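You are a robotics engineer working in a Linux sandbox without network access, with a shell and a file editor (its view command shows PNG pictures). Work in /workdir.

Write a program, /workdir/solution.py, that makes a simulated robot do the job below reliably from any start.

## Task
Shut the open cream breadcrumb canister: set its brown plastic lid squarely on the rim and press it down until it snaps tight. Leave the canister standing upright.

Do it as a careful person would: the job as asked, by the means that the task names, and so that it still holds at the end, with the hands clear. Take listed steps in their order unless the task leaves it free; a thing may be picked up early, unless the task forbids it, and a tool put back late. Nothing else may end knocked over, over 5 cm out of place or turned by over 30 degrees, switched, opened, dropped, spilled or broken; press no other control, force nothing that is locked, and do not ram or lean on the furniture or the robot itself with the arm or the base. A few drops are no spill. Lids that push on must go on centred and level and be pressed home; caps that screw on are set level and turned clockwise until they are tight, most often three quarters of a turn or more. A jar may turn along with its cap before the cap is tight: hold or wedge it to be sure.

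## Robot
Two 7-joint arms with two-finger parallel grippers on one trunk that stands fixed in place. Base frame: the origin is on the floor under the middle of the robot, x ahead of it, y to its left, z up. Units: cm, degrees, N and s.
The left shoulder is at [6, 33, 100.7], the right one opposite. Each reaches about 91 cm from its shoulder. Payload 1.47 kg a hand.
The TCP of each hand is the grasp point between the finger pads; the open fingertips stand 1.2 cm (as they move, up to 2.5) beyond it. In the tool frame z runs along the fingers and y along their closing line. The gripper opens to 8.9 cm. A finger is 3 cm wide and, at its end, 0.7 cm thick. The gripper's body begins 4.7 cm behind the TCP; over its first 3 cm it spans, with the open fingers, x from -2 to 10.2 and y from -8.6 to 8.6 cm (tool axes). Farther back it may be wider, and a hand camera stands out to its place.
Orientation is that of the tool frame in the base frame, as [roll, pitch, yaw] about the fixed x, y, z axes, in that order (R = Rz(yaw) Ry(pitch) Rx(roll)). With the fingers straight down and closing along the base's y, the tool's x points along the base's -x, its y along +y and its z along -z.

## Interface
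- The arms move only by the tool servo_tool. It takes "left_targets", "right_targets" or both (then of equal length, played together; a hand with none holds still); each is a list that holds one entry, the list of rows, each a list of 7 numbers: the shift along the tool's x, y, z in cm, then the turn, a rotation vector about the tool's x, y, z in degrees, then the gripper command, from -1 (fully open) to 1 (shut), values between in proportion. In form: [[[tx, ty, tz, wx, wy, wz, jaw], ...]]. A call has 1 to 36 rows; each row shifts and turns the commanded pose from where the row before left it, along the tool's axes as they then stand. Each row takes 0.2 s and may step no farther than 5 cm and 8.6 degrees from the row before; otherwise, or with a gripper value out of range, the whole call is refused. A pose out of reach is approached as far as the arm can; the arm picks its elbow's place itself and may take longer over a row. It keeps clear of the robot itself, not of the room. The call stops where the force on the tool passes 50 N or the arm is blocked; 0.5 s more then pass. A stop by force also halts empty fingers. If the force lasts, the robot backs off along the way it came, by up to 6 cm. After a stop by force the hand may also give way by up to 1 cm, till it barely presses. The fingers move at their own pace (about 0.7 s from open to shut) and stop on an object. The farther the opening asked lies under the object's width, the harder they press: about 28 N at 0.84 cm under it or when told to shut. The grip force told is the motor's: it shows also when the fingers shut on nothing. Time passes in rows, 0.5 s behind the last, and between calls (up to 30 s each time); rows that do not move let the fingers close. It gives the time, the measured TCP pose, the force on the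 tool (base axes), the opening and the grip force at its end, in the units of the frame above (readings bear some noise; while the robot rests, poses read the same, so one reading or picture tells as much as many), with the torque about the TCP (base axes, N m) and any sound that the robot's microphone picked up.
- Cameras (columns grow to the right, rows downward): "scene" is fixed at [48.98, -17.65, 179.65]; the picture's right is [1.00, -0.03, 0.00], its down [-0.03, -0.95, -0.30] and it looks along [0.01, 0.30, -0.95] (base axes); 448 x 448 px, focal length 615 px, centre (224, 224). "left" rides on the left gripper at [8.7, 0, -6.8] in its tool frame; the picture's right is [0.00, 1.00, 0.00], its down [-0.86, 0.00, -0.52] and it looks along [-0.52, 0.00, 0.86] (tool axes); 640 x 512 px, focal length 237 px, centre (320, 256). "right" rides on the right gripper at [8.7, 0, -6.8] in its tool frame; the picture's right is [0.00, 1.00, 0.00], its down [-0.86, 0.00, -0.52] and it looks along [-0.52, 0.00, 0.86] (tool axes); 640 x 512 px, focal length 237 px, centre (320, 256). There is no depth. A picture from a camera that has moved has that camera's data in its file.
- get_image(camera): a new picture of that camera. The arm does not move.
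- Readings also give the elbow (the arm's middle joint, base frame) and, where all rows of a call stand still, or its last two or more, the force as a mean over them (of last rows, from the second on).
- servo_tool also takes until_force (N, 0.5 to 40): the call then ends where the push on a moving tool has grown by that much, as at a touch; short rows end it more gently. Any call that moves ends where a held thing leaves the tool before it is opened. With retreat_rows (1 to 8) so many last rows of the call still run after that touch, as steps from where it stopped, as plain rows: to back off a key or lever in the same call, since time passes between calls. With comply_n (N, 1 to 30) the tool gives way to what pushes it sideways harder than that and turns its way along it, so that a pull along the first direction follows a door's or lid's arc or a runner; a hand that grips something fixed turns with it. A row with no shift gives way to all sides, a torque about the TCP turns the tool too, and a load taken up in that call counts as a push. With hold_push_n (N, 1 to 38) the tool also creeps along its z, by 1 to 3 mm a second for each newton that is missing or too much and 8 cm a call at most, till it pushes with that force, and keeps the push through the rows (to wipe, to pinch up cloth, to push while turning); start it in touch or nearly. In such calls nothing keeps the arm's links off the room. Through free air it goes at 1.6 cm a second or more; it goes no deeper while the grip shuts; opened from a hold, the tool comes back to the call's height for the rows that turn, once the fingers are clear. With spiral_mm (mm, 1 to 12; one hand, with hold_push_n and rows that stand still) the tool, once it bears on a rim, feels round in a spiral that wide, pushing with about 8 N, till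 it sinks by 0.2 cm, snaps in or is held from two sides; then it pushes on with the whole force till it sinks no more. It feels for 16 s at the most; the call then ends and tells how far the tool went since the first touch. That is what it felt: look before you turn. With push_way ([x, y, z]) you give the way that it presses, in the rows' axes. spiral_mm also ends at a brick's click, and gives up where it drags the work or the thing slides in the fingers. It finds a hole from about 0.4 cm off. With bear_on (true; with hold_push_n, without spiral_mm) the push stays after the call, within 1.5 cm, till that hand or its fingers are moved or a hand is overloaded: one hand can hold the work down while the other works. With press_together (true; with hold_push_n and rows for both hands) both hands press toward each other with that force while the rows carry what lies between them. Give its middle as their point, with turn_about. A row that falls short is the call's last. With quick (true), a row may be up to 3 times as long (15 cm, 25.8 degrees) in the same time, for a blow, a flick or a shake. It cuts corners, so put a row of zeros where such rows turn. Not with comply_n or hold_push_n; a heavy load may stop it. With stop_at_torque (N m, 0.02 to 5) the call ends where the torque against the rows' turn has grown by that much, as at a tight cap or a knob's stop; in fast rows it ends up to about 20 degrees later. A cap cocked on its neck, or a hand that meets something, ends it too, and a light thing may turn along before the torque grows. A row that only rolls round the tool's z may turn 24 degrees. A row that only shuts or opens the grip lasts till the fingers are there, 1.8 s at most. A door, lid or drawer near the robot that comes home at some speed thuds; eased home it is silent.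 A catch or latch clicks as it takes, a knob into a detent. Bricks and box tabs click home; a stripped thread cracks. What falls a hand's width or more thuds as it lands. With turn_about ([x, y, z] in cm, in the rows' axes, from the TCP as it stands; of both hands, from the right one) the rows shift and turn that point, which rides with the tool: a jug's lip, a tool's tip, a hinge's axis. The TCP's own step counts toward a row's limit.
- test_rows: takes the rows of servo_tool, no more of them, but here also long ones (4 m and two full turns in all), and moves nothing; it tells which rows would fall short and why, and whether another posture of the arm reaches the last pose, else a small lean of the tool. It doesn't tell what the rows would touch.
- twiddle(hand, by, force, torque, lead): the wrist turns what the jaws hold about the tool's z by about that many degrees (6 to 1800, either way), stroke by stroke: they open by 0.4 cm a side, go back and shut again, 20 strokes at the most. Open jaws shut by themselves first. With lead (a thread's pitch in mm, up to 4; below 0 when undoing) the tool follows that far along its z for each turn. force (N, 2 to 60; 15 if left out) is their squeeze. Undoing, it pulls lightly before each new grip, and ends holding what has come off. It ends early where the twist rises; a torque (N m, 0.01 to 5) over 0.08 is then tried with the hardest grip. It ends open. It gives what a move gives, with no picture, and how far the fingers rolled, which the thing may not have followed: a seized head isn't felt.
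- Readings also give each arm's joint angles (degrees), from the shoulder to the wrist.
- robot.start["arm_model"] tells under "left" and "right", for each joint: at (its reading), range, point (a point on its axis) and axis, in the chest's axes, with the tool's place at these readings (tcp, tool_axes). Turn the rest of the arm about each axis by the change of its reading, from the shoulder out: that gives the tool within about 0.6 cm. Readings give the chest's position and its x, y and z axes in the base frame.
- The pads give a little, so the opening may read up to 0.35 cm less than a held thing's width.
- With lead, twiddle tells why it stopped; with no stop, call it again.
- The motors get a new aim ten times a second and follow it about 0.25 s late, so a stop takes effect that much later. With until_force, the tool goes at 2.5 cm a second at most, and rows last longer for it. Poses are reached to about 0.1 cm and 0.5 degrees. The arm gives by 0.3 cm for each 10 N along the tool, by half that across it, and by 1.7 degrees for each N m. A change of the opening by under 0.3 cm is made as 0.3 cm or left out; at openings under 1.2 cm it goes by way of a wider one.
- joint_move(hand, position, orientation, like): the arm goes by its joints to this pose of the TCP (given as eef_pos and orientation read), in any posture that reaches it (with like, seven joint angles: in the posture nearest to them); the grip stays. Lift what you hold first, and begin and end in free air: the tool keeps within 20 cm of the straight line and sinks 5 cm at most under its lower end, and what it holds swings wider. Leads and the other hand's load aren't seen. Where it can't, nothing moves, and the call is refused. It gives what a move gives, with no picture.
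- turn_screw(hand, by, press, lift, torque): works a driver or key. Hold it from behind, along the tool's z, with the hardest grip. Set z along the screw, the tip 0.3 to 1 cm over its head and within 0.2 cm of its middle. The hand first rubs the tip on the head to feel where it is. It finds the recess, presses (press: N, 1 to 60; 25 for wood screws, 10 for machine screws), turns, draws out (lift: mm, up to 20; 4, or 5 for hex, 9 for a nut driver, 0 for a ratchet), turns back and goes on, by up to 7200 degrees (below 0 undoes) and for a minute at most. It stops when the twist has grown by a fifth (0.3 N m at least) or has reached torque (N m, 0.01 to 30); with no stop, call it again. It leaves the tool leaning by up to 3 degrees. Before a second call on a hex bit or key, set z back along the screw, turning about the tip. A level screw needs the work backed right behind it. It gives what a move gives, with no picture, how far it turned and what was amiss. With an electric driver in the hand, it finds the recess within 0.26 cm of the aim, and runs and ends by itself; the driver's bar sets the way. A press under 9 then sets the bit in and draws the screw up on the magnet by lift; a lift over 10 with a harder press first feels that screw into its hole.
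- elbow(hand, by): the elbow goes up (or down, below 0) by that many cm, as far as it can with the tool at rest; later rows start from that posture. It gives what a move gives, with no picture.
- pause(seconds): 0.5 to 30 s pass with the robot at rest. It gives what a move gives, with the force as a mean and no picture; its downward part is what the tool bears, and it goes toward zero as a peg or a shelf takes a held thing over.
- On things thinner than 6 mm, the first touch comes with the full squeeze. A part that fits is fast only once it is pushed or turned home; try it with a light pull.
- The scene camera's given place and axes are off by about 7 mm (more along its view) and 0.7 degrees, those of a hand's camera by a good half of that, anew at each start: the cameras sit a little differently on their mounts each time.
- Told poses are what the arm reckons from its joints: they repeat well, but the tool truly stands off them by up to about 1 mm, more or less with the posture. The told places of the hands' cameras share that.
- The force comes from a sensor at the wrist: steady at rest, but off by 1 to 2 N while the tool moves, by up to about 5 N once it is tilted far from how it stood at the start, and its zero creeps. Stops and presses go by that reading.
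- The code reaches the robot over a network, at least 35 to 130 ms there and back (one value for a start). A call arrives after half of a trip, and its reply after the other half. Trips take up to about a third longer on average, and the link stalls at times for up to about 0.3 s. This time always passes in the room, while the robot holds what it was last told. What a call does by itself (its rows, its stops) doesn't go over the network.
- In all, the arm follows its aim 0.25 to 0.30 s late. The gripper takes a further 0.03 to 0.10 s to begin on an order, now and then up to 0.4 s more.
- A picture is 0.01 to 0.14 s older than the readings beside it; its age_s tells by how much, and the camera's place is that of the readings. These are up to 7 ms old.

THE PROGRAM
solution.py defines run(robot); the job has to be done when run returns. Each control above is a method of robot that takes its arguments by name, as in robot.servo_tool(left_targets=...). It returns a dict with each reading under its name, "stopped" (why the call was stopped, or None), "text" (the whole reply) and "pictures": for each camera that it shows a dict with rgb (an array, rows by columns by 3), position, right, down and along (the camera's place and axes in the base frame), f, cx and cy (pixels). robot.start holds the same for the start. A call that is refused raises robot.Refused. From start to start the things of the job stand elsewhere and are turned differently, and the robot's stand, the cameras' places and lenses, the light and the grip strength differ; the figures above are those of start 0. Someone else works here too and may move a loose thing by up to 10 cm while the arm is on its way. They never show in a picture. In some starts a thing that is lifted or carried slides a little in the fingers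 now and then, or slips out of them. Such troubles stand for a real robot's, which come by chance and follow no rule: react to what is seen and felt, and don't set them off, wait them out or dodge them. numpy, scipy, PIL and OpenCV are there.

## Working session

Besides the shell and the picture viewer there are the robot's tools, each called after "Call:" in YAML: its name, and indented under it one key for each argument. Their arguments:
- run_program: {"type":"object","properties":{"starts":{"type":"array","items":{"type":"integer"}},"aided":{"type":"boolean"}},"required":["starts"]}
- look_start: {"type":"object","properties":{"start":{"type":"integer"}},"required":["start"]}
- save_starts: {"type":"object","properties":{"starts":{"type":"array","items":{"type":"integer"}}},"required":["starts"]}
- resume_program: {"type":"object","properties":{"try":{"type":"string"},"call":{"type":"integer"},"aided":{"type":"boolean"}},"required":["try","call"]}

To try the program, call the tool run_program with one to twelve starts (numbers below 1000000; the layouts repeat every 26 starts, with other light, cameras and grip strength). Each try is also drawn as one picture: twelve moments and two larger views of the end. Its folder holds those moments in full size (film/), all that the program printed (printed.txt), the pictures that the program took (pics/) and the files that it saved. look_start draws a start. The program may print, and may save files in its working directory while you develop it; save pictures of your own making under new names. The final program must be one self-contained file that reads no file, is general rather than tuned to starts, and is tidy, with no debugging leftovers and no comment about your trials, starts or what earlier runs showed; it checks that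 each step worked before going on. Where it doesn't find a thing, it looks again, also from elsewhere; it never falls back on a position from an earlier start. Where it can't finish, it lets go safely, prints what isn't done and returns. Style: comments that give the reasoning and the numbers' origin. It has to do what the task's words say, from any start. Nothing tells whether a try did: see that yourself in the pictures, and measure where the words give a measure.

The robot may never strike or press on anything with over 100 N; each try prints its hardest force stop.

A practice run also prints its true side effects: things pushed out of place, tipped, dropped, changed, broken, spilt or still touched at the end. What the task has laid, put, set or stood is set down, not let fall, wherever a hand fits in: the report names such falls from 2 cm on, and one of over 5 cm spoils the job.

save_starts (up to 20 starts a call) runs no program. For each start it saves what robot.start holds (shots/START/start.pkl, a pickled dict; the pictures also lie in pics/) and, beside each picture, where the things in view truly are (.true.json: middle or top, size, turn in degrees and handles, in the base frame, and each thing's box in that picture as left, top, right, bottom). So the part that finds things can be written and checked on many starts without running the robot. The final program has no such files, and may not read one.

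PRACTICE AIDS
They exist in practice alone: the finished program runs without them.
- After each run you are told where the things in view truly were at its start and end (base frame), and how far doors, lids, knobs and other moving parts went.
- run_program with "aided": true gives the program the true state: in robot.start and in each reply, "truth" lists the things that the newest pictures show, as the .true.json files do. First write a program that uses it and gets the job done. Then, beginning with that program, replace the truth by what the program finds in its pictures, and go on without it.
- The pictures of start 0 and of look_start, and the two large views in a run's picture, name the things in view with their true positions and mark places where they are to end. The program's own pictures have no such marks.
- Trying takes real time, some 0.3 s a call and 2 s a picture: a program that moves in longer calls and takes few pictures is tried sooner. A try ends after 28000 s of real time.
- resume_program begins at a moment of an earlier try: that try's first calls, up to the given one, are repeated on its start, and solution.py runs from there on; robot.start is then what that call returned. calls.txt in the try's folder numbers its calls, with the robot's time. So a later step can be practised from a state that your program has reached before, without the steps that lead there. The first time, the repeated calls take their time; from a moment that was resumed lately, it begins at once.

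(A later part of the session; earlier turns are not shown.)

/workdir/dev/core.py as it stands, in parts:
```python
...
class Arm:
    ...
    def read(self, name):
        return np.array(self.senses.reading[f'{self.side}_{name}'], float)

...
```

```bash
cd /workdir; sed -n 330,720p dev/core.py
```

```text
        # and a circle's size tells its height less well than its outline tells its middle.
        terms = [x[:6] / 0.4, (misses(x) / [0.03, 0.03, 0.08]).ravel()]
        if lid_touch:
            view, lid, z = lid_touch
            terms.append([(view.remounted(lid, x[:6])[2] - z) / 0.06])
        return np.concatenate(terms)

    x = least_squares(errors, np.r_[np.zeros(6), rim_sightings[-1][1]]).x
    return x[:6], np.abs(misses(x)[:, :2]).max()


# ----------------------------------------------------------------------------------------- arms

class Senses:
    """The robot's newest readings and the sounds heard so far, shared by both arms."""

    def __init__(self, reading):
        self.reading = reading
        self.heard = ''


class Arm:
    """One arm with its hand and camera."""

    def __init__(self, robot, side, senses):
        self.robot, self.side, self.senses = robot, side, senses
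        self.shoulder = SHOULDER[side]
        self.jaw = -1.0
        self.lean = min(REACH)
        self.leaning = False        # it starts with its fingers straight down
        self.mount = np.zeros(6)
        self.height_doubt = 1.3     # how far off its camera may be about heights

    def read(self, name):
        return np.array(self.senses.reading[f'{self.side}_{name}'], float)

    @property
    def place(self):
        return self.read('eef_pos')

    @property
    def axes(self):
        return Rotation.from_euler('xyz', self.read('orientation'), degrees=True).as_matrix()

    def call(self, control, **arguments):
        """Run a control, note what it tells, and return why it was stopped, if it was."""
        try:
            reply = control(**arguments)
        except self.robot.Refused as refusal:
            raise Setback(f'a move was refused ({refusal})') from None
        self.senses.reading = reply
        self.senses.heard += str(reply.get('heard', ''))
        return reply['stopped']

    def play(self, rows, **options):
        for i in range(0, len(rows), 36):
            options[f'{self.side}_targets'] = [[[*map(float, row), self.jaw]
                                                for row in rows[i:i + 36]]]
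            stopped = self.call(self.robot.servo_tool, **options)
            if stopped:
                return stopped
        return None

    def look(self):
        # The arm still creeps by half a millimetre when a move returns.
        self.call(self.robot.pause, seconds=0.5)
        return View(self.robot.get_image(camera=self.side)['pictures'][self.side], self.mount)

    def load(self):
        """The downward force that the resting hand bears, with the sensor's offset in it."""
        self.call(self.robot.pause, seconds=1.0)
        return -self.read('wrist_force')[2]

    def set_opening(self, width):
        self.jaw = 1 - 2 * width / OPENING
        self.play([np.zeros(6)])

    def outward(self, place):
        """The yaw that keeps the whole arm in one upright plane through its shoulder."""
        return bearing(place - self.shoulder)

    def head_for(self, place, axes, step, corner=None, **options):
        """Go straight toward a pose, or round a corner, where a still row lets the arm catch up.

        Rows count from the measured pose, so errors don't add up.
        """
        start, rows = (self.place, self.axes), []
        if corner is not None:
            rows = straight_rows(start, (corner, self.axes), step) + [np.zeros(6)]
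            start = corner, self.axes
        return self.play(rows + straight_rows(start, (place, axes), step), **options)

    def go(self, place, axes=None, step=3.0, within=0.4, guarded=False):
        """Go to a pose, by default leaning outward, and make sure that the hand got there."""
        axes = tool_axes(self.outward(place), self.lean) if axes is None else axes
        options = {'until_force': GUARD} if guarded else {}
        for _ in range(4):
            stopped = self.head_for(place, axes, step, **options)
            if stopped:
                raise Setback(f'a move was stopped ({stopped})')
            miss = np.linalg.norm(self.place - place)
            skew = np.degrees(Rotation.from_matrix(self.axes.T @ axes).magnitude())
            if miss < within and skew < 1:
                return
        if miss > within + 0.2 or skew > 2:
            raise Setback(f'the {self.side} hand stays {miss:.1f} cm short of a pose')

    def touch_down(self, z, axes, step):
        """Sink until something is touched, at height z at the lowest; tells whether it was."""
        # The arm lags and gives, so it aims 0.5 cm deeper; 2 N is just above the sensor's error.
        return bool(self.head_for(at_height(self.place, z - 0.5), axes, step, until_force=2))

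    def rise(self, z):
        """Straight up to at least height z; after a push the first move only takes the load off."""
        for _ in range(3):
            if self.place[2] < z - 0.5:
                self.head_for(at_height(self.place, z), self.axes, 1.0)

    def swing_to(self, place, lean):
        """Reach a leaning pose by the joints, elbow up, where straight moves are followed best."""
        def angle(a, b, facing):
            cosine = (a * a + b * b - facing * facing) / (2 * a * b)
            return np.degrees(np.arccos(np.clip(cosine, -1, 1)))

        # From the arm model: the wrist lies 24.67 cm behind the TCP and 7.6 cm off its axis; upper
        # arm and forearm are 29.77 and 35.11 cm long, and cranked by 10.16 and 12.75 degrees.
        s, c = np.sin(np.radians(lean)), np.cos(np.radians(lean))
        out = span(place, self.shoulder) - 24.67 * s - 7.6 * c
        up = place[2] - self.shoulder[2] + 24.67 * c - 7.6 * s
        upper, fore, chord = 29.77, 35.11, np.hypot(out, up)
        lift = np.degrees(np.arctan2(out, up)) - angle(upper, chord, fore) - 10.16
        bend = 180 - angle(upper, fore, chord) + 10.16 + 12.75
        yaw = self.outward(place)
        joints = np.array([yaw if self.side == 'right' else -yaw, lift, 0, bend, 0,
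                           180 - lean - lift - bend, 0])
        angles = Rotation.from_matrix(tool_axes(yaw, lean)).as_euler('xyz', degrees=True)
        stopped = self.call(self.robot.joint_move, hand=self.side, position=place.tolist(),
                            orientation=angles.tolist(), like=joints.tolist())
        self.leaning = True
        if stopped:
            raise Setback(f'a move was stopped ({stopped})')

    def hover(self, place, z):
        """Bring the camera, which is 2 cm ahead of the TCP, as nearly over a place as it goes."""
        # The arm reaches less far higher up, and cannot fold up closer than 36 cm.
        reach = REACH[self.lean] - 0.4 * (z - self.shoulder[2])
        distance = np.clip(span(place, self.shoulder) - 2, 36, reach)
        self.go(at_height(self.shoulder + distance * heading(self.outward(place)), z))

    def park(self):
        """High in front of its own shoulder: clear of the counter, the other arm and the view."""
        sign = np.sign(self.shoulder[1])
        place = self.shoulder + [29, 7 * sign, 23]
        if self.leaning:
            self.rise(place[2] - 8)
            self.swing_to(place, 15)    # leaning more, the elbow would have no room
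        else:
            self.head_for(place, tool_axes(180 + 35 * sign, 0), 3.0)


# ------------------------------------------------------------------------------------------ job

class Job:
    def __init__(self, robot):
        self.robot = robot
        self.senses = Senses(robot.start)
        self.arms = [Arm(robot, side, self.senses) for side in SHOULDER]
        self.arm = None             # the arm that does the job
        self.rim = self.lid = None  # where they were last seen
        self.tilt = LEVEL           # the lid's
        self.upside_down = False
        self.home = None            # where the lid was first found: free counter for certain
        self.missed_at = None       # where the lid lay when it last could not be taken
        self.rim_sightings = []     # the views that fix the working hand's camera
        self.held = None            # the lid's place in the tool's frame while it is held
        self.grip_lean = None       # the hand's lean at which the held lid is level
        self.set_on_before = False  # whether the lid was ever let go as seated
        self.pressed = False        # whether the lid was pressed since it was last set down

    def on_canister(self):
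        return self.lid[2] > self.rim[2] - 2

    def seated(self):
        """Seated, the lid is level and SEAT lower; caught on the rim, it tilts SEAT / its width."""
        return (self.on_canister() and self.lid[2] < self.rim[2] + LID_H - SEAT / 2
                and np.degrees(self.tilt.magnitude()) < 2.5 and not self.upside_down)

    def snapped(self):
        return 'snap' in self.senses.heard

    # Finding the things

    def scene(self):
        return View(self.robot.get_image(camera='scene')['pictures']['scene'])

    def first_views(self):
        """The pictures at hand, then the scene with the arms aside, then each hand from above."""
        for camera in ('scene', 'left', 'right'):
            yield View(self.robot.start['pictures'][camera])
        for arm in self.arms:
            arm.park()
        yield self.scene()
        for arm in self.arms:
            for yaw in (0, -35 * np.sign(arm.shoulder[1])):
                arm.swing_to(arm.shoulder + 52 * heading(yaw) + 23 * UP, arm.lean)
                yield arm.look()
            arm.park()

    def survey(self):
        """Find both things roughly. The lid lies on the counter and so tells the rim's height."""
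        views = []
        for view in self.first_views():
            views.append(view)
            if self.lid is None:
                self.lid = self.home = find_lid(view)
            while views and self.lid is not None:
                self.rim = find_rim(views.pop(0), self.lid[2] - LID_H + CAN_H)
                if self.rim is not None:
                    return
        raise GiveUp('the lid was not found' if self.lid is None else 'the canister was not found')

    def search(self, find, last, name):
        """Look for a thing from over its last place, then from higher up and from all round it."""
        arm = self.arm
        stations = [(last, TRAVEL + 2), (last, TRAVEL + 8)]
        stations += [(place, TRAVEL + 8) for place in ring(last, 16, 5)]
        arm.rise(self.rim[2] + TRAVEL)
        for place, height in stations + [(None, None)]:
            if place is not None:
                arm.hover(place, self.rim[2] + height)
            view = self.scene() if place is None else arm.look()
            found = find(view)
            if found is not None:
                return found, view
        raise GiveUp(f'the {name} is no longer to be found')

    def search_rim(self, last):
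        return self.search(lambda view: find_rim(view, self.rim[2]), last, 'canister')[0]

    def locate_lid(self):
        """See from right above the lid which side is up, and with a slanting view how it tilts."""
        def find(view):
            lid = find_lid(view)
            return lid if lid is not None and -CAN_H - 3 < lid[2] - self.rim[2] < 4 else None

        arm = self.arm
        for _ in range(3):
            last = self.lid
            self.lid, above = self.search(find, last, 'lid')
            if span(last, self.lid) < 4:
                break
        self.upside_down = shows_underside(above, self.lid)
        # About 30 degrees off upright, and from a little to one side, which needs less room.
        way = heading(arm.outward(self.lid) + 30)
        arm.hover(self.lid - 0.55 * (above.eye[2] - self.lid[2]) * way, self.rim[2] + TRAVEL)
        self.lid, self.tilt, share = fit_circle([above, arm.look()], self.lid, LID_R, (0,),
                                                trace_lid_top)
        if share < 0.6:
            raise Setback('the two views of the lid disagree')
        # From this far the tilt is good to 4 degrees; a prop only 1 cm high gives nearly 7.
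        if not self.on_canister() and (np.degrees(self.tilt.magnitude()) < 7
                                       or span(self.lid, self.home) < 2):
            self.tilt = LEVEL
        if self.seated() or (self.on_canister() and span(self.lid, self.rim) > CAN_R):
            self.rim = at_height(self.lid, self.rim[2])     # the lid shows where the canister is

    def stand_off(self):
        """The TCP's place from which the rim shows beside a held lid.

        It lies toward the lid's first place, so over the counter; 11 cm off, so that the lid
        hides none of the rim; and at most 65 degrees round from behind, or a finger would.
        """
        outward = self.arm.outward(self.rim)
        side = np.clip((bearing(self.rim - self.home) - outward + 180) % 360 - 180, -65, 65)
        return self.rim - heading(outward) - 11 * heading(outward + side) + BESIDE * UP

    def measure_rim(self):
        """Measure the rim; the first time from five poses, which gives the camera's true mount.

        The last pose is the one in which the lid is to be set on, so that what error is left in
        the camera and the arm is the same for the rim and for the held lid, and cancels.
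        """
        arm = self.arm
        self.rim = self.search_rim(self.rim)
        if span(self.rim, arm.shoulder) > REACH[arm.lean]:
            raise Setback('the canister stands too far for this hand')
        outward = arm.outward(self.rim)
        ahead = heading(outward)
        poses = [(self.rim - 8 * ahead + 13 * UP, None),
                 (self.rim - 2.5 * ahead + 8 * UP, tool_axes(outward, arm.lean, 35)),
                 (self.rim - 2.5 * ahead + 8 * UP, tool_axes(outward, arm.lean, -35)),
                 (self.stand_off(), None),
                 (self.rim - ahead + BESIDE * UP, None)]
        sightings = []
        for place, axes in poses[-1:] if self.rim_sightings else poses:
            arm.go(place, axes)
            view = arm.look()
            rim = find_rim(view, self.rim[2])
            if rim is None or span(rim, self.rim) > 2:
                raise Setback('the canister is not where it was')
            sightings.append((view, rim))
        if not self.rim_sightings:
            mount, disagreement = fit_mount(sightings)
            if disagreement > 0.15:
                raise Setback('the views of the rim disagree')
            arm.mount, self.rim_sightings = mount, sightings
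        self.rim = view.remounted(rim, arm.mount)

    def see_lid(self, tolerance):
        """Measure the lid anew, at its known tilt; it has to be about where it is expected."""
        view = self.arm.look()
        lid = find_lid(view.untilted(self.lid, self.tilt), self.lid)
        if lid is None or span(lid, self.lid) > tolerance or abs(lid[2] - self.lid[2]) > 1.5:
            raise Setback('the lid is not where it should be')
        self.lid = self.lid + self.tilt.apply(lid - self.lid)
        return view

    # Choosing an arm and keeping it clear of the canister

    def clearance(self, place, yaw):
        """The room between the canister and a hand that holds the lid at a place beside it."""
        x, y, _ = span(self.rim, place) * heading(bearing(self.rim - place) - yaw)
        return -cv2.pointPolygonTest(HAND_PLAN, (float(x), float(y)), True) - CAN_R

    def wrist_turn(self, arm, *places):
        """The least turn from outward that keeps the hand clear at these places, or None."""
        low = [place for place in places if place[2] < self.rim[2] - 2]
        for turn in sorted(range(-90, 91, 5), key=abs):
            if all(self.clearance(place, arm.outward(places[0]) + turn) > 0.8 for place in low):
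                return turn
        return None

    def free_place(self):
        """The lid's first place, or beyond it so as to leave the hand room beside the canister."""
        away = heading(bearing(self.home - self.rim))
        return self.rim + max(span(self.home, self.rim), 15) * away - (CAN_H - LID_H) * UP

    def furthest(self, way, limit):
        """How far the lid can be carried along a way while it and the hand stay 1.5 cm clear."""
        for distance in np.arange(0, limit, 0.5):
            place = self.lid + (distance + 0.5) * way
            if min(self.clearance(place, self.arm.outward(place)),
                   span(place, self.rim) - LID_R - CAN_R) < 1.5:
                return distance
        return limit

    def best_arm(self):
        """The arm that reaches both things with the least stretch and turn, and its lean."""
        options = []
        for arm in self.arms:
            stretch = max(span(self.lid, arm.shoulder), span(self.rim, arm.shoulder))
            turn = self.wrist_turn(arm, self.lid)
            leans = [lean for lean in REACH if lean >= arm.lean and stretch < REACH[lean]]
            if leans:
                # In degrees of wrist turn: a nearly straight arm follows badly, and a change of
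                # arms costs the camera's calibration.
                cost = 120 if turn is None else abs(turn)
                cost += 0.2 * stretch + 3 * max(stretch - 76, 0) + 35 * (arm is not self.arm)
                options.append((cost, arm, min(leans)))
        if not options:
            raise GiveUp('no hand reaches both the lid and the canister')
        return min(options, key=lambda option: option[0])[1:]

    def come_over_lid(self):
        """By the joints, high over both things, as such a move may sink by 5 cm."""
        arm, z = self.arm, self.rim[2] + 13
        arm.rise(z)
        arm.swing_to(at_height(self.lid - 6 * heading(arm.outward(self.lid)), z), arm.lean)

    def change_arm(self):
        """Bring the best arm over the counter, unless it is there; tells whether it had to."""
        arm, lean = self.best_arm()
        if (arm, lean) == (self.arm, arm.lean):
            return False
        for other in self.arms:
            if other is not arm:
                other.park()
        arm.lean = lean
        self.arm, self.rim_sightings, arm.height_doubt = arm, [], 1.3
        self.come_over_lid()
        return True

    # Taking and leaving the lid

    def feel_counter(self, view, axes):
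        """Touch the counter behind the lid; its height completes the camera's mount."""
        arm = self.arm
        lid_over_tcp = LID_H - low_corner(self.grip_lean, TIP_OPEN)[1]
        if not arm.touch_down(self.lid[2] - lid_over_tcp - arm.height_doubt, axes, 0.12):
            raise Setback('the fingers found no counter behind the lid')
        top = arm.place[2] + lid_over_tcp
```

```bash
cd /workdir; sed -n 720,1100p dev/core.py
```

```text
        top = arm.place[2] + lid_over_tcp
        if top > self.lid[2] + arm.height_doubt:
            raise Setback('the fingers touched something higher than the counter')
        mount, _ = fit_mount(self.rim_sightings, (view, self.lid, top))
        rim_view, rim = self.rim_sightings[-1]
        self.rim = self.rim + rim_view.remounted(rim, mount) - rim_view.remounted(rim, arm.mount)
        self.lid = at_height(view.remounted(self.lid, mount), top)
        arm.mount = mount

    def pick(self, lean):
        """Take the lid by its side, with the hand tilted as the lid is.

        The lid is as wide as the open jaws, so they cannot come down over it. They slide in
        from behind, just above its lower edge, until they are nearly at its widest, and squeeze.
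        """
        arm = self.arm
        self.grip_lean = lean
        yaw = arm.outward(self.lid) + self.wrist_turn(arm, self.lid)
        axes = self.tilt.as_matrix() @ tool_axes(yaw, lean)
        corner_ahead, corner_below = low_corner(lean, TIP_OPEN)
        gap = 0.15                  # the tips come 0.06 cm lower as they close on the lid
        # The pads meet the lid's top edge 0.45 cm short of its middle, where it is 8.85 cm wide.
        lead = corner_ahead + (LID_H - gap) / np.tan(np.radians(lean)) + 0.45

        def grip_place(back=0.0):
            offset = (corner_below + gap - LID_H) * UP - (lead + back) * heading(yaw)
            return self.lid + self.tilt.apply(offset)

        arm.go(at_height(grip_place(3), self.rim[2] + TRAVEL), axes)
        # The canister tips at half a newton, which no guard would feel: look before going down.
        rim = find_rim(arm.look(), self.rim[2])
        if rim is not None and span(rim, self.rim) > 1.5 and not self.on_canister():
            raise Setback('the canister has been moved')
        arm.go(grip_place(3) + 2.5 * UP, axes, guarded=True)
        view = self.see_lid(1.0)
        self.missed_at = self.lid
        if not self.on_canister():
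            self.feel_counter(view, axes)
        arm.go(grip_place(2.5), axes, step=0.5, within=0.1, guarded=self.on_canister())
        arm.go(grip_place(), axes, step=0.3, within=0.1, guarded=True)
        self.see_lid(0.7)
        # Well under the lid's width for the full squeeze, but not shut: the tips would grow
        # by 1.2 cm into the counter if the lid got away.
        arm.set_opening(7.6)
        if arm.read('width') < 8.45:
            raise Setback('the grip on the lid is too shallow')
        self.held = arm.axes.T @ (self.lid - arm.place)
        self.see_held()
        self.tilt, self.missed_at, arm.height_doubt = LEVEL, None, 0.4

    def check_grip(self):
        arm = self.arm
        self.lid = arm.place + arm.axes @ self.held
        if arm.read('width') < HELD_WIDTH:
            raise Setback('the lid has slipped out of the fingers')

    def see_held(self):
        """Check that the lid is still held, and see where, as it may slide in the fingers."""
        self.check_grip()
        view = self.see_lid(1.5)
        self.held = self.arm.axes.T @ (self.lid - self.arm.place)
        return view

    def holding(self, lid):
        """The hand's pose that holds the lid level at a place."""
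        axes = tool_axes(self.arm.outward(lid), self.grip_lean)
        return lid - axes @ self.held, axes

    def let_go(self):
        """Open, back out the way the fingers came in, and rise."""
        arm = self.arm
        if self.held is not None:
            self.lid, self.held = arm.place + arm.axes @ self.held, None
        arm.set_opening(OPENING)
        behind = arm.place - 3 * heading(bearing(arm.axes[:, 2])) + 0.3 * UP
        if arm.place[2] < self.rim[2] + 4:
            arm.head_for(behind, arm.axes, 0.3, until_force=GUARD)
        arm.rise(self.rim[2] + TRAVEL)

    def clear_hand(self):
        """After a setback: lay a held lid on the counter, and lift the open hand clear."""
        arm = self.arm
        if arm is None:
            return
        if self.held is not None and arm.read('width') > HELD_WIDTH:
            self.check_grip()
            place, yaw = arm.place + 0.5 * UP, bearing(arm.axes[:, 2])
            if self.on_canister():
                arm.rise(self.rim[2] + BESIDE)
                place = at_height(self.free_place(), arm.place[2])
                yaw = arm.outward(place) + (self.wrist_turn(arm, self.free_place()) or 0)
            axes = tool_axes(yaw, self.grip_lean)
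            arm.go(place, axes)
            arm.touch_down(self.rim[2] - CAN_H + LID_H, axes, 0.3)
        self.let_go()

    # Setting the lid on

    def canister_unmoved(self):
        """Whether the scene camera, which is good to 2 cm, shows it where it was measured."""
        rim = find_rim(self.scene(), self.rim[2])
        return rim is not None and span(rim, self.rim) < 2.5

    def carry(self):
        """Bring the lid over the rim, and keep it no higher than it must be, in case it slips.

        It stays a finger's width over the counter as far as the canister, and goes up and across
        in one move.
        """
        arm = self.arm
        if not self.on_canister():
            way = heading(bearing(self.rim - self.lid))
            distance = self.furthest(way, span(self.rim, self.lid))
            if distance > 2:
                place, axes = self.holding(self.lid + distance * way + 2 * UP)
                arm.head_for(place, axes, 1.5, corner=arm.place + 2 * UP)
                self.check_grip()
        place, axes = self.holding(self.rim + (LID_H + HOVER) * UP)
        arm.head_for(place, axes, 3.5, corner=at_height(arm.place, place[2] + 0.4))
        self.check_grip()

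    def check_rim(self):
        """With the lid in hand, see from beside the canister where it now stands."""
        arm = self.arm
        for _ in range(4):
            arm.rise(self.rim[2] + BESIDE)
            if span(self.rim, arm.shoulder) > REACH[arm.lean]:
                raise Setback('the canister stands too far for this hand')
            arm.go(self.stand_off(), tool_axes(arm.outward(self.stand_off()), self.grip_lean))
            rim = find_rim(self.see_held(), self.rim[2])
            if rim is None:
                rim = self.search_rim(self.stand_off())
            shift = span(rim, self.rim)
            # From the side the rim is measured to about 0.05 cm, from above to half of that.
            if shift > 0.1:
                self.rim = at_height(rim, self.rim[2])
            if shift < 0.5:
                arm.go(*self.holding(self.rim + (LID_H + HOVER + 0.4) * UP))
                return
        raise Setback('the canister does not stay in one place')

    def try_seat(self, offset):
        """Centre the lid just over the rim and lower it; tells whether it sank into its seat."""
        arm = self.arm
        arm.rise(self.rim[2] + 3)
        gap = 0.4
        over = self.rim + offset + (LID_H + gap) * UP
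        for _ in range(4):
            arm.go(*self.holding(over), step=0.3, within=0.1, guarded=True)
            self.see_held()
            if span(self.lid, over) < 0.04:
                break
        # Slowly, as the stop comes 0.25 s late and the grip is slight.
        touched = arm.touch_down(arm.place[2] - gap - SEAT - 0.5, self.holding(over)[1], 0.05)
        self.check_grip()
        return self.snapped() or (touched and self.seated())

    def place_lid(self):
        """Set the held lid into its seat. Where that fails or has failed, the rim is seen anew."""
        centred = np.zeros(3)
        straight_on = not self.set_on_before and (self.on_canister() or self.canister_unmoved())
        if straight_on:
            self.carry()
        if not (straight_on and self.try_seat(centred)):
            self.check_rim()
            # The skirt has 0.13 cm of play on each side; six tries 0.2 cm round cover twice that.
            if not any(self.try_seat(offset) for offset in [centred, *ring(centred, 0.2, 6)]):
                raise Setback('the lid does not sink into its seat')
        self.set_on_before = True
        self.let_go()

    # Righting a lid that has fallen badly

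    def fingertips_on_lid(self, spot, yaw):
        """Set the shut fingertips' lowest edge on a spot of the lid's top."""
        arm = self.arm
        axes = tool_axes(yaw, arm.lean)
        corner_ahead, corner_below = low_corner(arm.lean, TIP_SHUT)
        contact = spot - corner_ahead * heading(yaw) + corner_below * UP
        arm.go(at_height(contact, self.rim[2] + TRAVEL), axes)
        arm.set_opening(0)
        arm.go(contact + 1.5 * UP, axes, guarded=True)
        if not arm.touch_down(contact[2] - LID_H - 0.4, axes, 0.1):
            raise Setback('the lid was not under the fingers')

    def drag(self, wish):
        """Slide the lid up to 6 cm over the counter, as nearly along `wish` as there is room."""
        arm = self.arm
        for swerve in sorted(range(-90, 91, 30), key=abs):
            way = heading(bearing(wish) + swerve)
            shift = min(6, np.linalg.norm(level(wish))) * way
            spot = self.lid + self.tilt.apply(2.3 * way)    # pulled by its front, it follows
            turn = self.wrist_turn(arm, spot, spot + shift)
            if turn is not None and span(self.lid + shift / 4, self.rim) > min(
                    span(self.lid, self.rim), LID_R + CAN_R + 4):
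                break
        else:
            raise GiveUp('the lid lies where no hand gets at it')
        self.fingertips_on_lid(spot, arm.outward(spot) + turn)
        arm.head_for(arm.place + shift, arm.axes, 0.3, hold_push_n=4,
                     push_way=(arm.axes.T @ -UP).tolist())
        self.lid, self.missed_at = self.lid + shift, None
        arm.rise(self.rim[2] + TRAVEL)
        arm.set_opening(OPENING)

    def turn_over(self):
        """Bring an upturned lid on edge, a little past upright, and let it tip over.

        Rolling a leaning hand half round turns the lid by the sum of its leans before and after:
        60 and 50 degrees, at which the lid's edge is still lower than the hand's camera.
        """
        arm = self.arm
        self.pick(60)
        yaw = bearing(arm.axes[:, 2])
        # It tips back toward the hand, so it is let go ahead of where it lay; and with its edge
        # 1.5 cm up, to clear the fingertips, or it would tip into the open jaws and stick there.
        stand = self.lid + self.furthest(heading(yaw), 3) * heading(yaw) + (LID_R + 0.5) * UP
        # The camera swings round on the side away from the canister.
        roll = np.copysign(160, (self.rim - self.lid) @ heading(yaw + 90))
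        axes = tool_axes(yaw, 50, roll)
        place = stand - axes @ self.held
        arm.head_for(place + 1.5 * UP, tool_axes(yaw, 50), 2.0,
                     corner=at_height(arm.place, place[2] + 1.5))
        self.check_grip()
        arm.play([np.r_[np.zeros(5), roll / 12]] * 12)
        self.check_grip()
        arm.go(place, axes)
        self.held = None
        arm.set_opening(OPENING)
        arm.call(self.robot.pause, seconds=1.0)
        self.come_over_lid()

    def free_lid(self):
        """Drag or turn a lid that cannot be taken as it lies; tells whether it had to."""
        if self.on_canister():
            return False
        turn = self.wrist_turn(self.arm, self.lid)
        cramped = turn is None or abs(turn) > (15 if self.upside_down else 45)
        missed = self.missed_at is not None and span(self.missed_at, self.lid) < 2.5
        if self.tilt is not LEVEL:      # it leans on something: downhill is away from that
            self.drag(6 * heading(bearing(self.tilt.apply(UP))))
        elif (cramped or missed) and span(self.free_place(), self.lid) > 1.5:
            self.drag(self.free_place() - self.lid)
        elif turn is None:
            self.drag(self.lid - self.rim)
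        elif self.upside_down:
            self.turn_over()
        else:
            return False
        return True

    # Pressing it home

    def press(self):
        """Press the middle of the seated lid with the shut fingertips until it snaps."""
        arm = self.arm
        self.fingertips_on_lid(self.lid, arm.outward(self.lid))
        for force in (25, 35):      # push fits take 30 N at most, and the sensor may be 5 N off
            arm.play([np.zeros(6)] * 6, hold_push_n=force, push_way=(arm.axes.T @ -UP).tolist())
            if self.snapped():
                break
        self.pressed = True
        arm.rise(self.rim[2] + TRAVEL)
        arm.set_opening(OPENING)

    def canister_hangs_on(self, free_load):
        """A light pull on the gripped lid: if it is fast, the hand bears the canister's weight."""
        arm = self.arm
        start, axes = arm.place, arm.axes
        arm.go(start + 0.8 * UP, axes, step=0.1)
        if arm.load() - free_load < 0.7:    # the lid weighs about 0.15 N, the canister 1.2 N
            return False
        arm.touch_down(start[2] + 0.3, axes, 0.05)
        return True

    def one_round(self):
        """Take the job a step on from whatever state it is in; tells whether it is done."""
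        self.change_arm()
        self.locate_lid()
        if not self.pressed and (self.seated() or self.snapped()):
            self.press()
            return False
        if self.seated() and self.snapped():
            return True
        if not self.on_canister():
            self.measure_rim()
        if self.change_arm() or self.free_lid():
            return False
        free_load = self.arm.load() if self.on_canister() else None
        # A lid that tilts away from the hand must not cost it its lean, and with that its reach.
        self.pick(self.arm.lean + np.degrees(self.tilt.magnitude()))
        # If eye and ear don't both say that it is shut, a pull decides.
        maybe_fast = free_load is not None and (self.pressed or self.snapped())
        if maybe_fast and self.canister_hangs_on(free_load):
            self.let_go()
            return self.pressed
        self.pressed, self.senses.heard = False, ''
        self.place_lid()
        return False

    def do(self):
        self.survey()
        troubled = False
        for _ in range(ROUNDS):
            try:
                if troubled:
                    self.clear_hand()
                troubled = False
                if self.one_round():
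                    return
            except Setback as setback:
                print(f'Starting over, as {setback}.')
                troubled = True
        raise GiveUp(f'the lid was not snapped tight in {ROUNDS} rounds')


def run(robot):
    job = Job(robot)
    try:
        job.do()
        print('Done: the lid is snapped tight and the canister stands upright.')
    except (GiveUp, Setback) as reason:
        print(f'Not done: the canister is not shut, as {reason}.')
    try:
        job.clear_hand()
        if job.arm is not None:
            job.arm.park()
    except Setback as reason:
        print(f'The hand could not be drawn back, as {reason}.')
```

```bash
cd /workdir; cat dev/hook.py | head -60; cat dev/core.py dev/hook.py > solution.py; python -m pyflakes dev/core.py 2>/dev/null; python -c "import ast;ast.parse(open('solution.py').read())"; ls runs | tail -3
```

```text
# ---- development wrapper
import sys as _sys, traceback as _tb
np.set_printoptions(precision=2, suppress=True, linewidth=220)
_LOG = open('log.txt', 'w')
_T = {}
def _l(*a): print(*a, file=_LOG, flush=True)
def _who():
    f = _sys._getframe(2); names = []
    while f:
        s = f.f_locals.get('self')
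        if isinstance(s, Job) and f.f_code.co_name not in ('do', 'one_round', '_w'): names.append(f.f_code.co_name)
        f = f.f_back
    return '/'.join(names[::-1])
class _Spy:
    def __init__(s, robot): s._r = robot; s.start = robot.start; s.Refused = robot.Refused; s.n = 0; s.side = 'left'
    def __getattr__(s, name):
        f = getattr(s._r, name)
        def g(**kw):
            r = f(**kw); s.n += 1
            for t in r.get('truth', []) or []:
                if t['name'] == 'breadcrumb canister': _T['rim'] = np.array([*t['centre'][:2], t['foot_top_z'][1], t['tilt']])
                if t['name'] == 'breadcrumb canister lid': _T['lid'] = np.array([*t['centre'][:2], t['centre'][2] + 0.5 * abs(np.cos(np.radians(t['tilt']))), t['tilt']])
            if name == 'get_image': _l(s.n, _who(), 'IMG', kw['camera'], 'true lid', _T.get('lid'), 'rim', _T.get('rim')); return r
            h = kw.get('hand') or ('left' if 'left_targets' in kw else 'right' if 'right_targets' in kw else s.side); s.side = h
            if name == 'pause' and not r.get('heard'): return r
            rows = kw.get(h + '_targets')
            _l(s.n, _who(), name[:5], h[0], '' if rows is None else 'n%d' % len(rows[0]), {k[:7]: v for k, v in kw.items() if k in ('until_force', 'hold_push_n')} or '',
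               np.array(r[h + '_eef_pos']), np.array(r[h + '_orientation']).round(1), 'F', np.array(r[h + '_wrist_force']), 'w', r[h + '_width'], 'q', [round(q) for q in r[h + '_joint angles']], 't', r['time'], (r['stopped'] or '')[:60], r.get('heard', ''))
            return r
        return g
def _wrap(name):
    f = getattr(Job, name)
    def _w(self, *a, **k):
        out = f(self, *a, **k)
        if name == 'try_seat': _l('  ## off', (self.arm.place + self.arm.axes @ self.held - self.rim))
        _l('  ==', name, 'lid', self.lid, 'rim', self.rim, 'tilt %.1f' % np.degrees(self.tilt.magnitude()), 'UPSIDE' if self.upside_down else '', 'held', self.held, '' if isinstance(out, (View, tuple)) else out, self.arm.mount if name in ('measure_rim', 'pick') else '')
        return out
    setattr(Job, name, _w)
for _n in ('survey', 'locate_lid', 'measure_rim', 'pick', 'see_held', 'check_rim', 'try_seat', 'press', 'canister_hangs_on', 'drag', 'turn_over', 'carry', 'canister_unmoved'): _wrap(_n)
_find_rim = find_rim
def find_rim(view, z):
    r = _find_rim(view, z); _l('     rim seen', r); return r
_run = run
_print = print
def print(*a, **k):
    _print(*a, **k)
    if 'file' not in k: _print('PRINT', *a, file=_LOG, flush=True)
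def run(robot):
    try: _run(_Spy(robot))
    except Exception: _l(_tb.format_exc()); raise
027_start35
027_start37
027_start38
```

Call:
run_program:
  starts: [56,61,62,64]
  aided: true

```text
start 56: the program ran to its end; ended at 130 s after 87 calls; force stops 0; side effects: none; picture: runs/028_start56/film.png
truly, at the start (base frame, cm): breadcrumb canister middle [73.2, 24.1, 96.0], turned 24.0 degrees; breadcrumb canister lid middle [52.3, -7.1, 90.4], turned -135.0 degrees
truly, at the end (base frame, cm): breadcrumb canister middle [73.2, 24.1, 96.0], turned 24.0 degrees
truly, parts that move: top right drawer unit drawer slides from 0 (shut) to 475 (open) mm: 0 at the start, 0 to 0 on the way, 0 at the end; second right drawer unit drawer slides from 0 (shut) to 475 (open) mm: 0 at the start, 0 to 0 on the way, 0 at the end; third right drawer unit drawer slides from 0 (shut) to 475 (open) mm: 0 at the start, 0 to 0 on the way, 0 at the end
Done: the lid is snapped tight and the canister stands upright.

start 61: the program ran to its end; ended at 128 s after 86 calls; force stops 0; side effects: none; picture: runs/028_start61/film.png
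truly, at the start (base frame, cm): breadcrumb canister middle [71.5, 26.4, 96.0], turned -1.0 degrees; breadcrumb canister lid middle [48.8, -3.5, 90.4], turned -135.0 degrees; top right drawer unit drawer middle [57.2, -7.7, 78.1], slid to 0.0 (shut 0.0, open 47.5)
truly, at the end (base frame, cm): breadcrumb canister middle [71.5, 26.4, 96.0], turned -1.0 degrees; breadcrumb canister lid middle [71.5, 26.4, 101.9], turned -100.0 degrees
truly, parts that move: top right drawer unit drawer slides from 0 (shut) to 475 (open) mm: 0 at the start, 0 to 0 on the way, 0 at the end
Done: the lid is snapped tight and the canister stands upright.

start 62: the program ran to its end; ended at 444 s after 308 calls; force stops 0; side effects: crumb can/cap was dropped, not set down; picture: runs/028_start62/film.png
truly, at the start (base frame, cm): breadcrumb canister middle [72.7, 21.1, 96.0], turned -165.0 degrees; breadcrumb canister lid middle [52.3, 0.0, 90.4], turned -135.0 degrees
truly, at the end (base frame, cm): breadcrumb canister middle [72.7, 21.1, 96.0], turned -165.0 degrees
truly, parts that move: top right drawer unit drawer slides from 0 (shut) to 475 (open) mm: 0 at the start, 0 to 0 on the way, 0 at the end; second right drawer unit drawer slides from 0 (shut) to 475 (open) mm: 0 at the start, 0 to 0 on the way, 0 at the end; third right drawer unit drawer slides from 0 (shut) to 475 (open) mm: 0 at the start, 0 to 0 on the way, 0 at the end
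Starting over, as the lid has slipped out of the fingers.
Starting over, as the lid has slipped out of the fingers.
Starting over, as the lid has slipped out of the fingers.
Starting over, as the lid has slipped out of the fingers.
Starting over, as the lid has slipped out of the fingers.
Done: the lid is snapped tight and the canister stands upright.

start 64: the program ran to its end; ended at 122 s after 79 calls; force stops 0; side effects: none; picture: runs/028_start64/film.png
truly, at the start (base frame, cm): breadcrumb canister middle [69.3, -2.1, 96.0], turned -175.0 degrees; breadcrumb canister lid middle [52.3, -14.1, 90.4], turned -135.0 degrees
truly, at the end (base frame, cm): breadcrumb canister middle [69.3, -2.1, 96.0], turned -175.0 degrees
truly, parts that move: top right drawer unit drawer slides from 0 (shut) to 475 (open) mm: 0 at the start, 0 to 0 on the way, 0 at the end; second right drawer unit drawer slides from 0 (shut) to 475 (open) mm: 0 at the start, 0 to 0 on the way, 0 at the end; third right drawer unit drawer slides from 0 (shut) to 475 (open) mm: 0 at the start, 0 to 0 on the way, 0 at the end
Done: the lid is snapped tight and the canister stands upright.
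```

```bash
cd /workdir; cat dev/sm.py | head -40; python dev/sm.py runs/028_start62 | cut -c1-230 | head -120
```

```text
import sys,re,glob
# compact summary of a run: key events with the last truth
for d in sys.argv[1:]:
    print('#####',d); truth=''; 
    for l in open(d+'/log.txt'):
        l=re.sub(r' +',' ',l.rstrip())
        if ' IMG ' in l: truth=l.split('true ')[1].replace('[ ','[').replace(' ]',']'); continue
        m=re.match(r' == (locate_lid|pick|try_seat|press|drag|turn_over|check_rim|canister_hangs_on) lid (\[.*?\]) rim (\[.*?\]) (tilt \S+ ?(UPSIDE)?) held (None|\[.*?\]) ?(True|False)?',l)
        if m: print(' ',m[1][:6],m[2],m[4].strip(),m[7] or '', ('| '+truth) if m[1] in('locate_lid','pick','check_rim') else '')
        elif l.startswith(('EV','PRINT','Traceback')) or 'Error' in l: print(l[:170])
        elif re.search(r' (snap|thud|click|crack)\S*$',l) or ('stopped' in l and 'force on the tool chang' not in l): print('   !',l.split(' [')[0],l.split(' t ')[-1])
##### runs/028_start62
  locate [52.71 0.29 90.61] tilt 0.0  | lid [52.3 0. 90.9 0.] rim [72.7 21.1 102. 0.]
  pick [52.43 0.08 90.77] tilt 0.0  | lid [52.5 0. 91. 0.] rim [72.7 21.1 102. 0.]
   ! 42 place_lid/carry servo l n15 69.0 stopped in row 15 (left hand): the held thing left the tool;
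PRINT Starting over, as the lid has slipped out of the fingers.
  locate [66.08 12.17 90.8 ] tilt 0.0  | lid [66.1 12.1 90.9 0.] rim [72.7 21.1 102. 0.]
  pick [66.12 12.21 90.72] tilt 0.0  | lid [66.2 12.2 91. 0.] rim [72.7 21.1 102. 0.]
   ! 74 place_lid/carry servo l n9 118.4 stopped in row 7 (left hand): the held thing left the tool;
PRINT Starting over, as the lid has slipped out of the fingers.
  locate [66.2 12.34 90.75] tilt 0.0  | lid [66.2 12.3 90.9 0.] rim [72.7 21.1 102. 0.]
  pick [66.23 12.37 90.79] tilt 0.0  | lid [66.3 12.3 90.9 0.] rim [72.7 21.1 102. 0.]
   ! 105 place_lid/carry servo l n9 165.1 stopped in row 6 (left hand): the held thing left the tool;
PRINT Starting over, as the lid has slipped out of the fingers.
  locate [70.67 11.58 90.77] tilt 0.0  | lid [70.7 11.5 90.9 0.] rim [72.7 21.1 102. 0.]
  drag [65.52 8.49 90.77] tilt 0.0  
  locate [66.72 8.8 90.78] tilt 0.0  | lid [66.8 8.7 90.9 0.] rim [72.7 21.1 102. 0.]
  pick [66.77 8.75 90.82] tilt 0.0  | lid [66.8 8.8 91. 0.] rim [72.7 21.1 102. 0.]
   ! 160 place_lid/carry servo l n9 252.7 stopped in row 5 (left hand): the held thing left the tool;
PRINT Starting over, as the lid has slipped out of the fingers.
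  locate [66.66 8.77 90.83] tilt 0.0  | lid [66.7 8.7 90.9 0.] rim [72.7 21.1 102. 0.]
  pick [66.74 8.76 90.84] tilt 0.0  | lid [66.8 8.8 91. 0.] rim [72.7 21.1 102. 0.]
   ! 191 place_lid/carry servo l n9 300.3 stopped in row 9 (left hand): the held thing left the tool;
PRINT Starting over, as the lid has slipped out of the fingers.
  locate [ 73.13 20.57 102.62] tilt 6.4  | lid [73.1 20.6 102.8 7.] rim [72.7 21.1 102. 0.]
  pick [ 73.18 20.59 102.65] tilt 0.0  | lid [73.1 20.6 102.8 6.] rim [72.7 21.1 102. 0.]
  try_se [ 72.51 21.05 102.61] tilt 0.0 True 
  locate [ 72.48 21.05 102.56] tilt 4.2  | lid [72.6 21.1 102.7 4.] rim [72.7 21.1 102. 0.]
  pick [ 72.52 21.01 102.55] tilt 0.0  | lid [72.6 21. 102.7 4.] rim [72.7 21.1 102. 0.]
  check_ [ 64.97 13. 105.37] tilt 0.0  | lid [65. 13. 105.5 1.] rim [72.7 21.1 102. 0.]
  try_se [ 72.55 21.12 102.77] tilt 0.0 False 
  try_se [ 72.74 21.08 102.71] tilt 0.0 True 
  locate [ 72.63 21.1 102.36] tilt 0.3  | lid [72.7 21.1 102.5 0.] rim [72.7 21.1 102. 0.]
   ! 296 press servo l n6 {'hold_pu': 25} 428.5 snap
  press [ 72.63 21.1 102.36] tilt 0.3  
  locate [ 72.69 21.04 102.24] tilt 0.5  | lid [72.7 21.1 102.4 0.] rim [72.7 21.1 102. 0.]
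PRINT Done: the lid is snapped tight and the canister stands upright.
```

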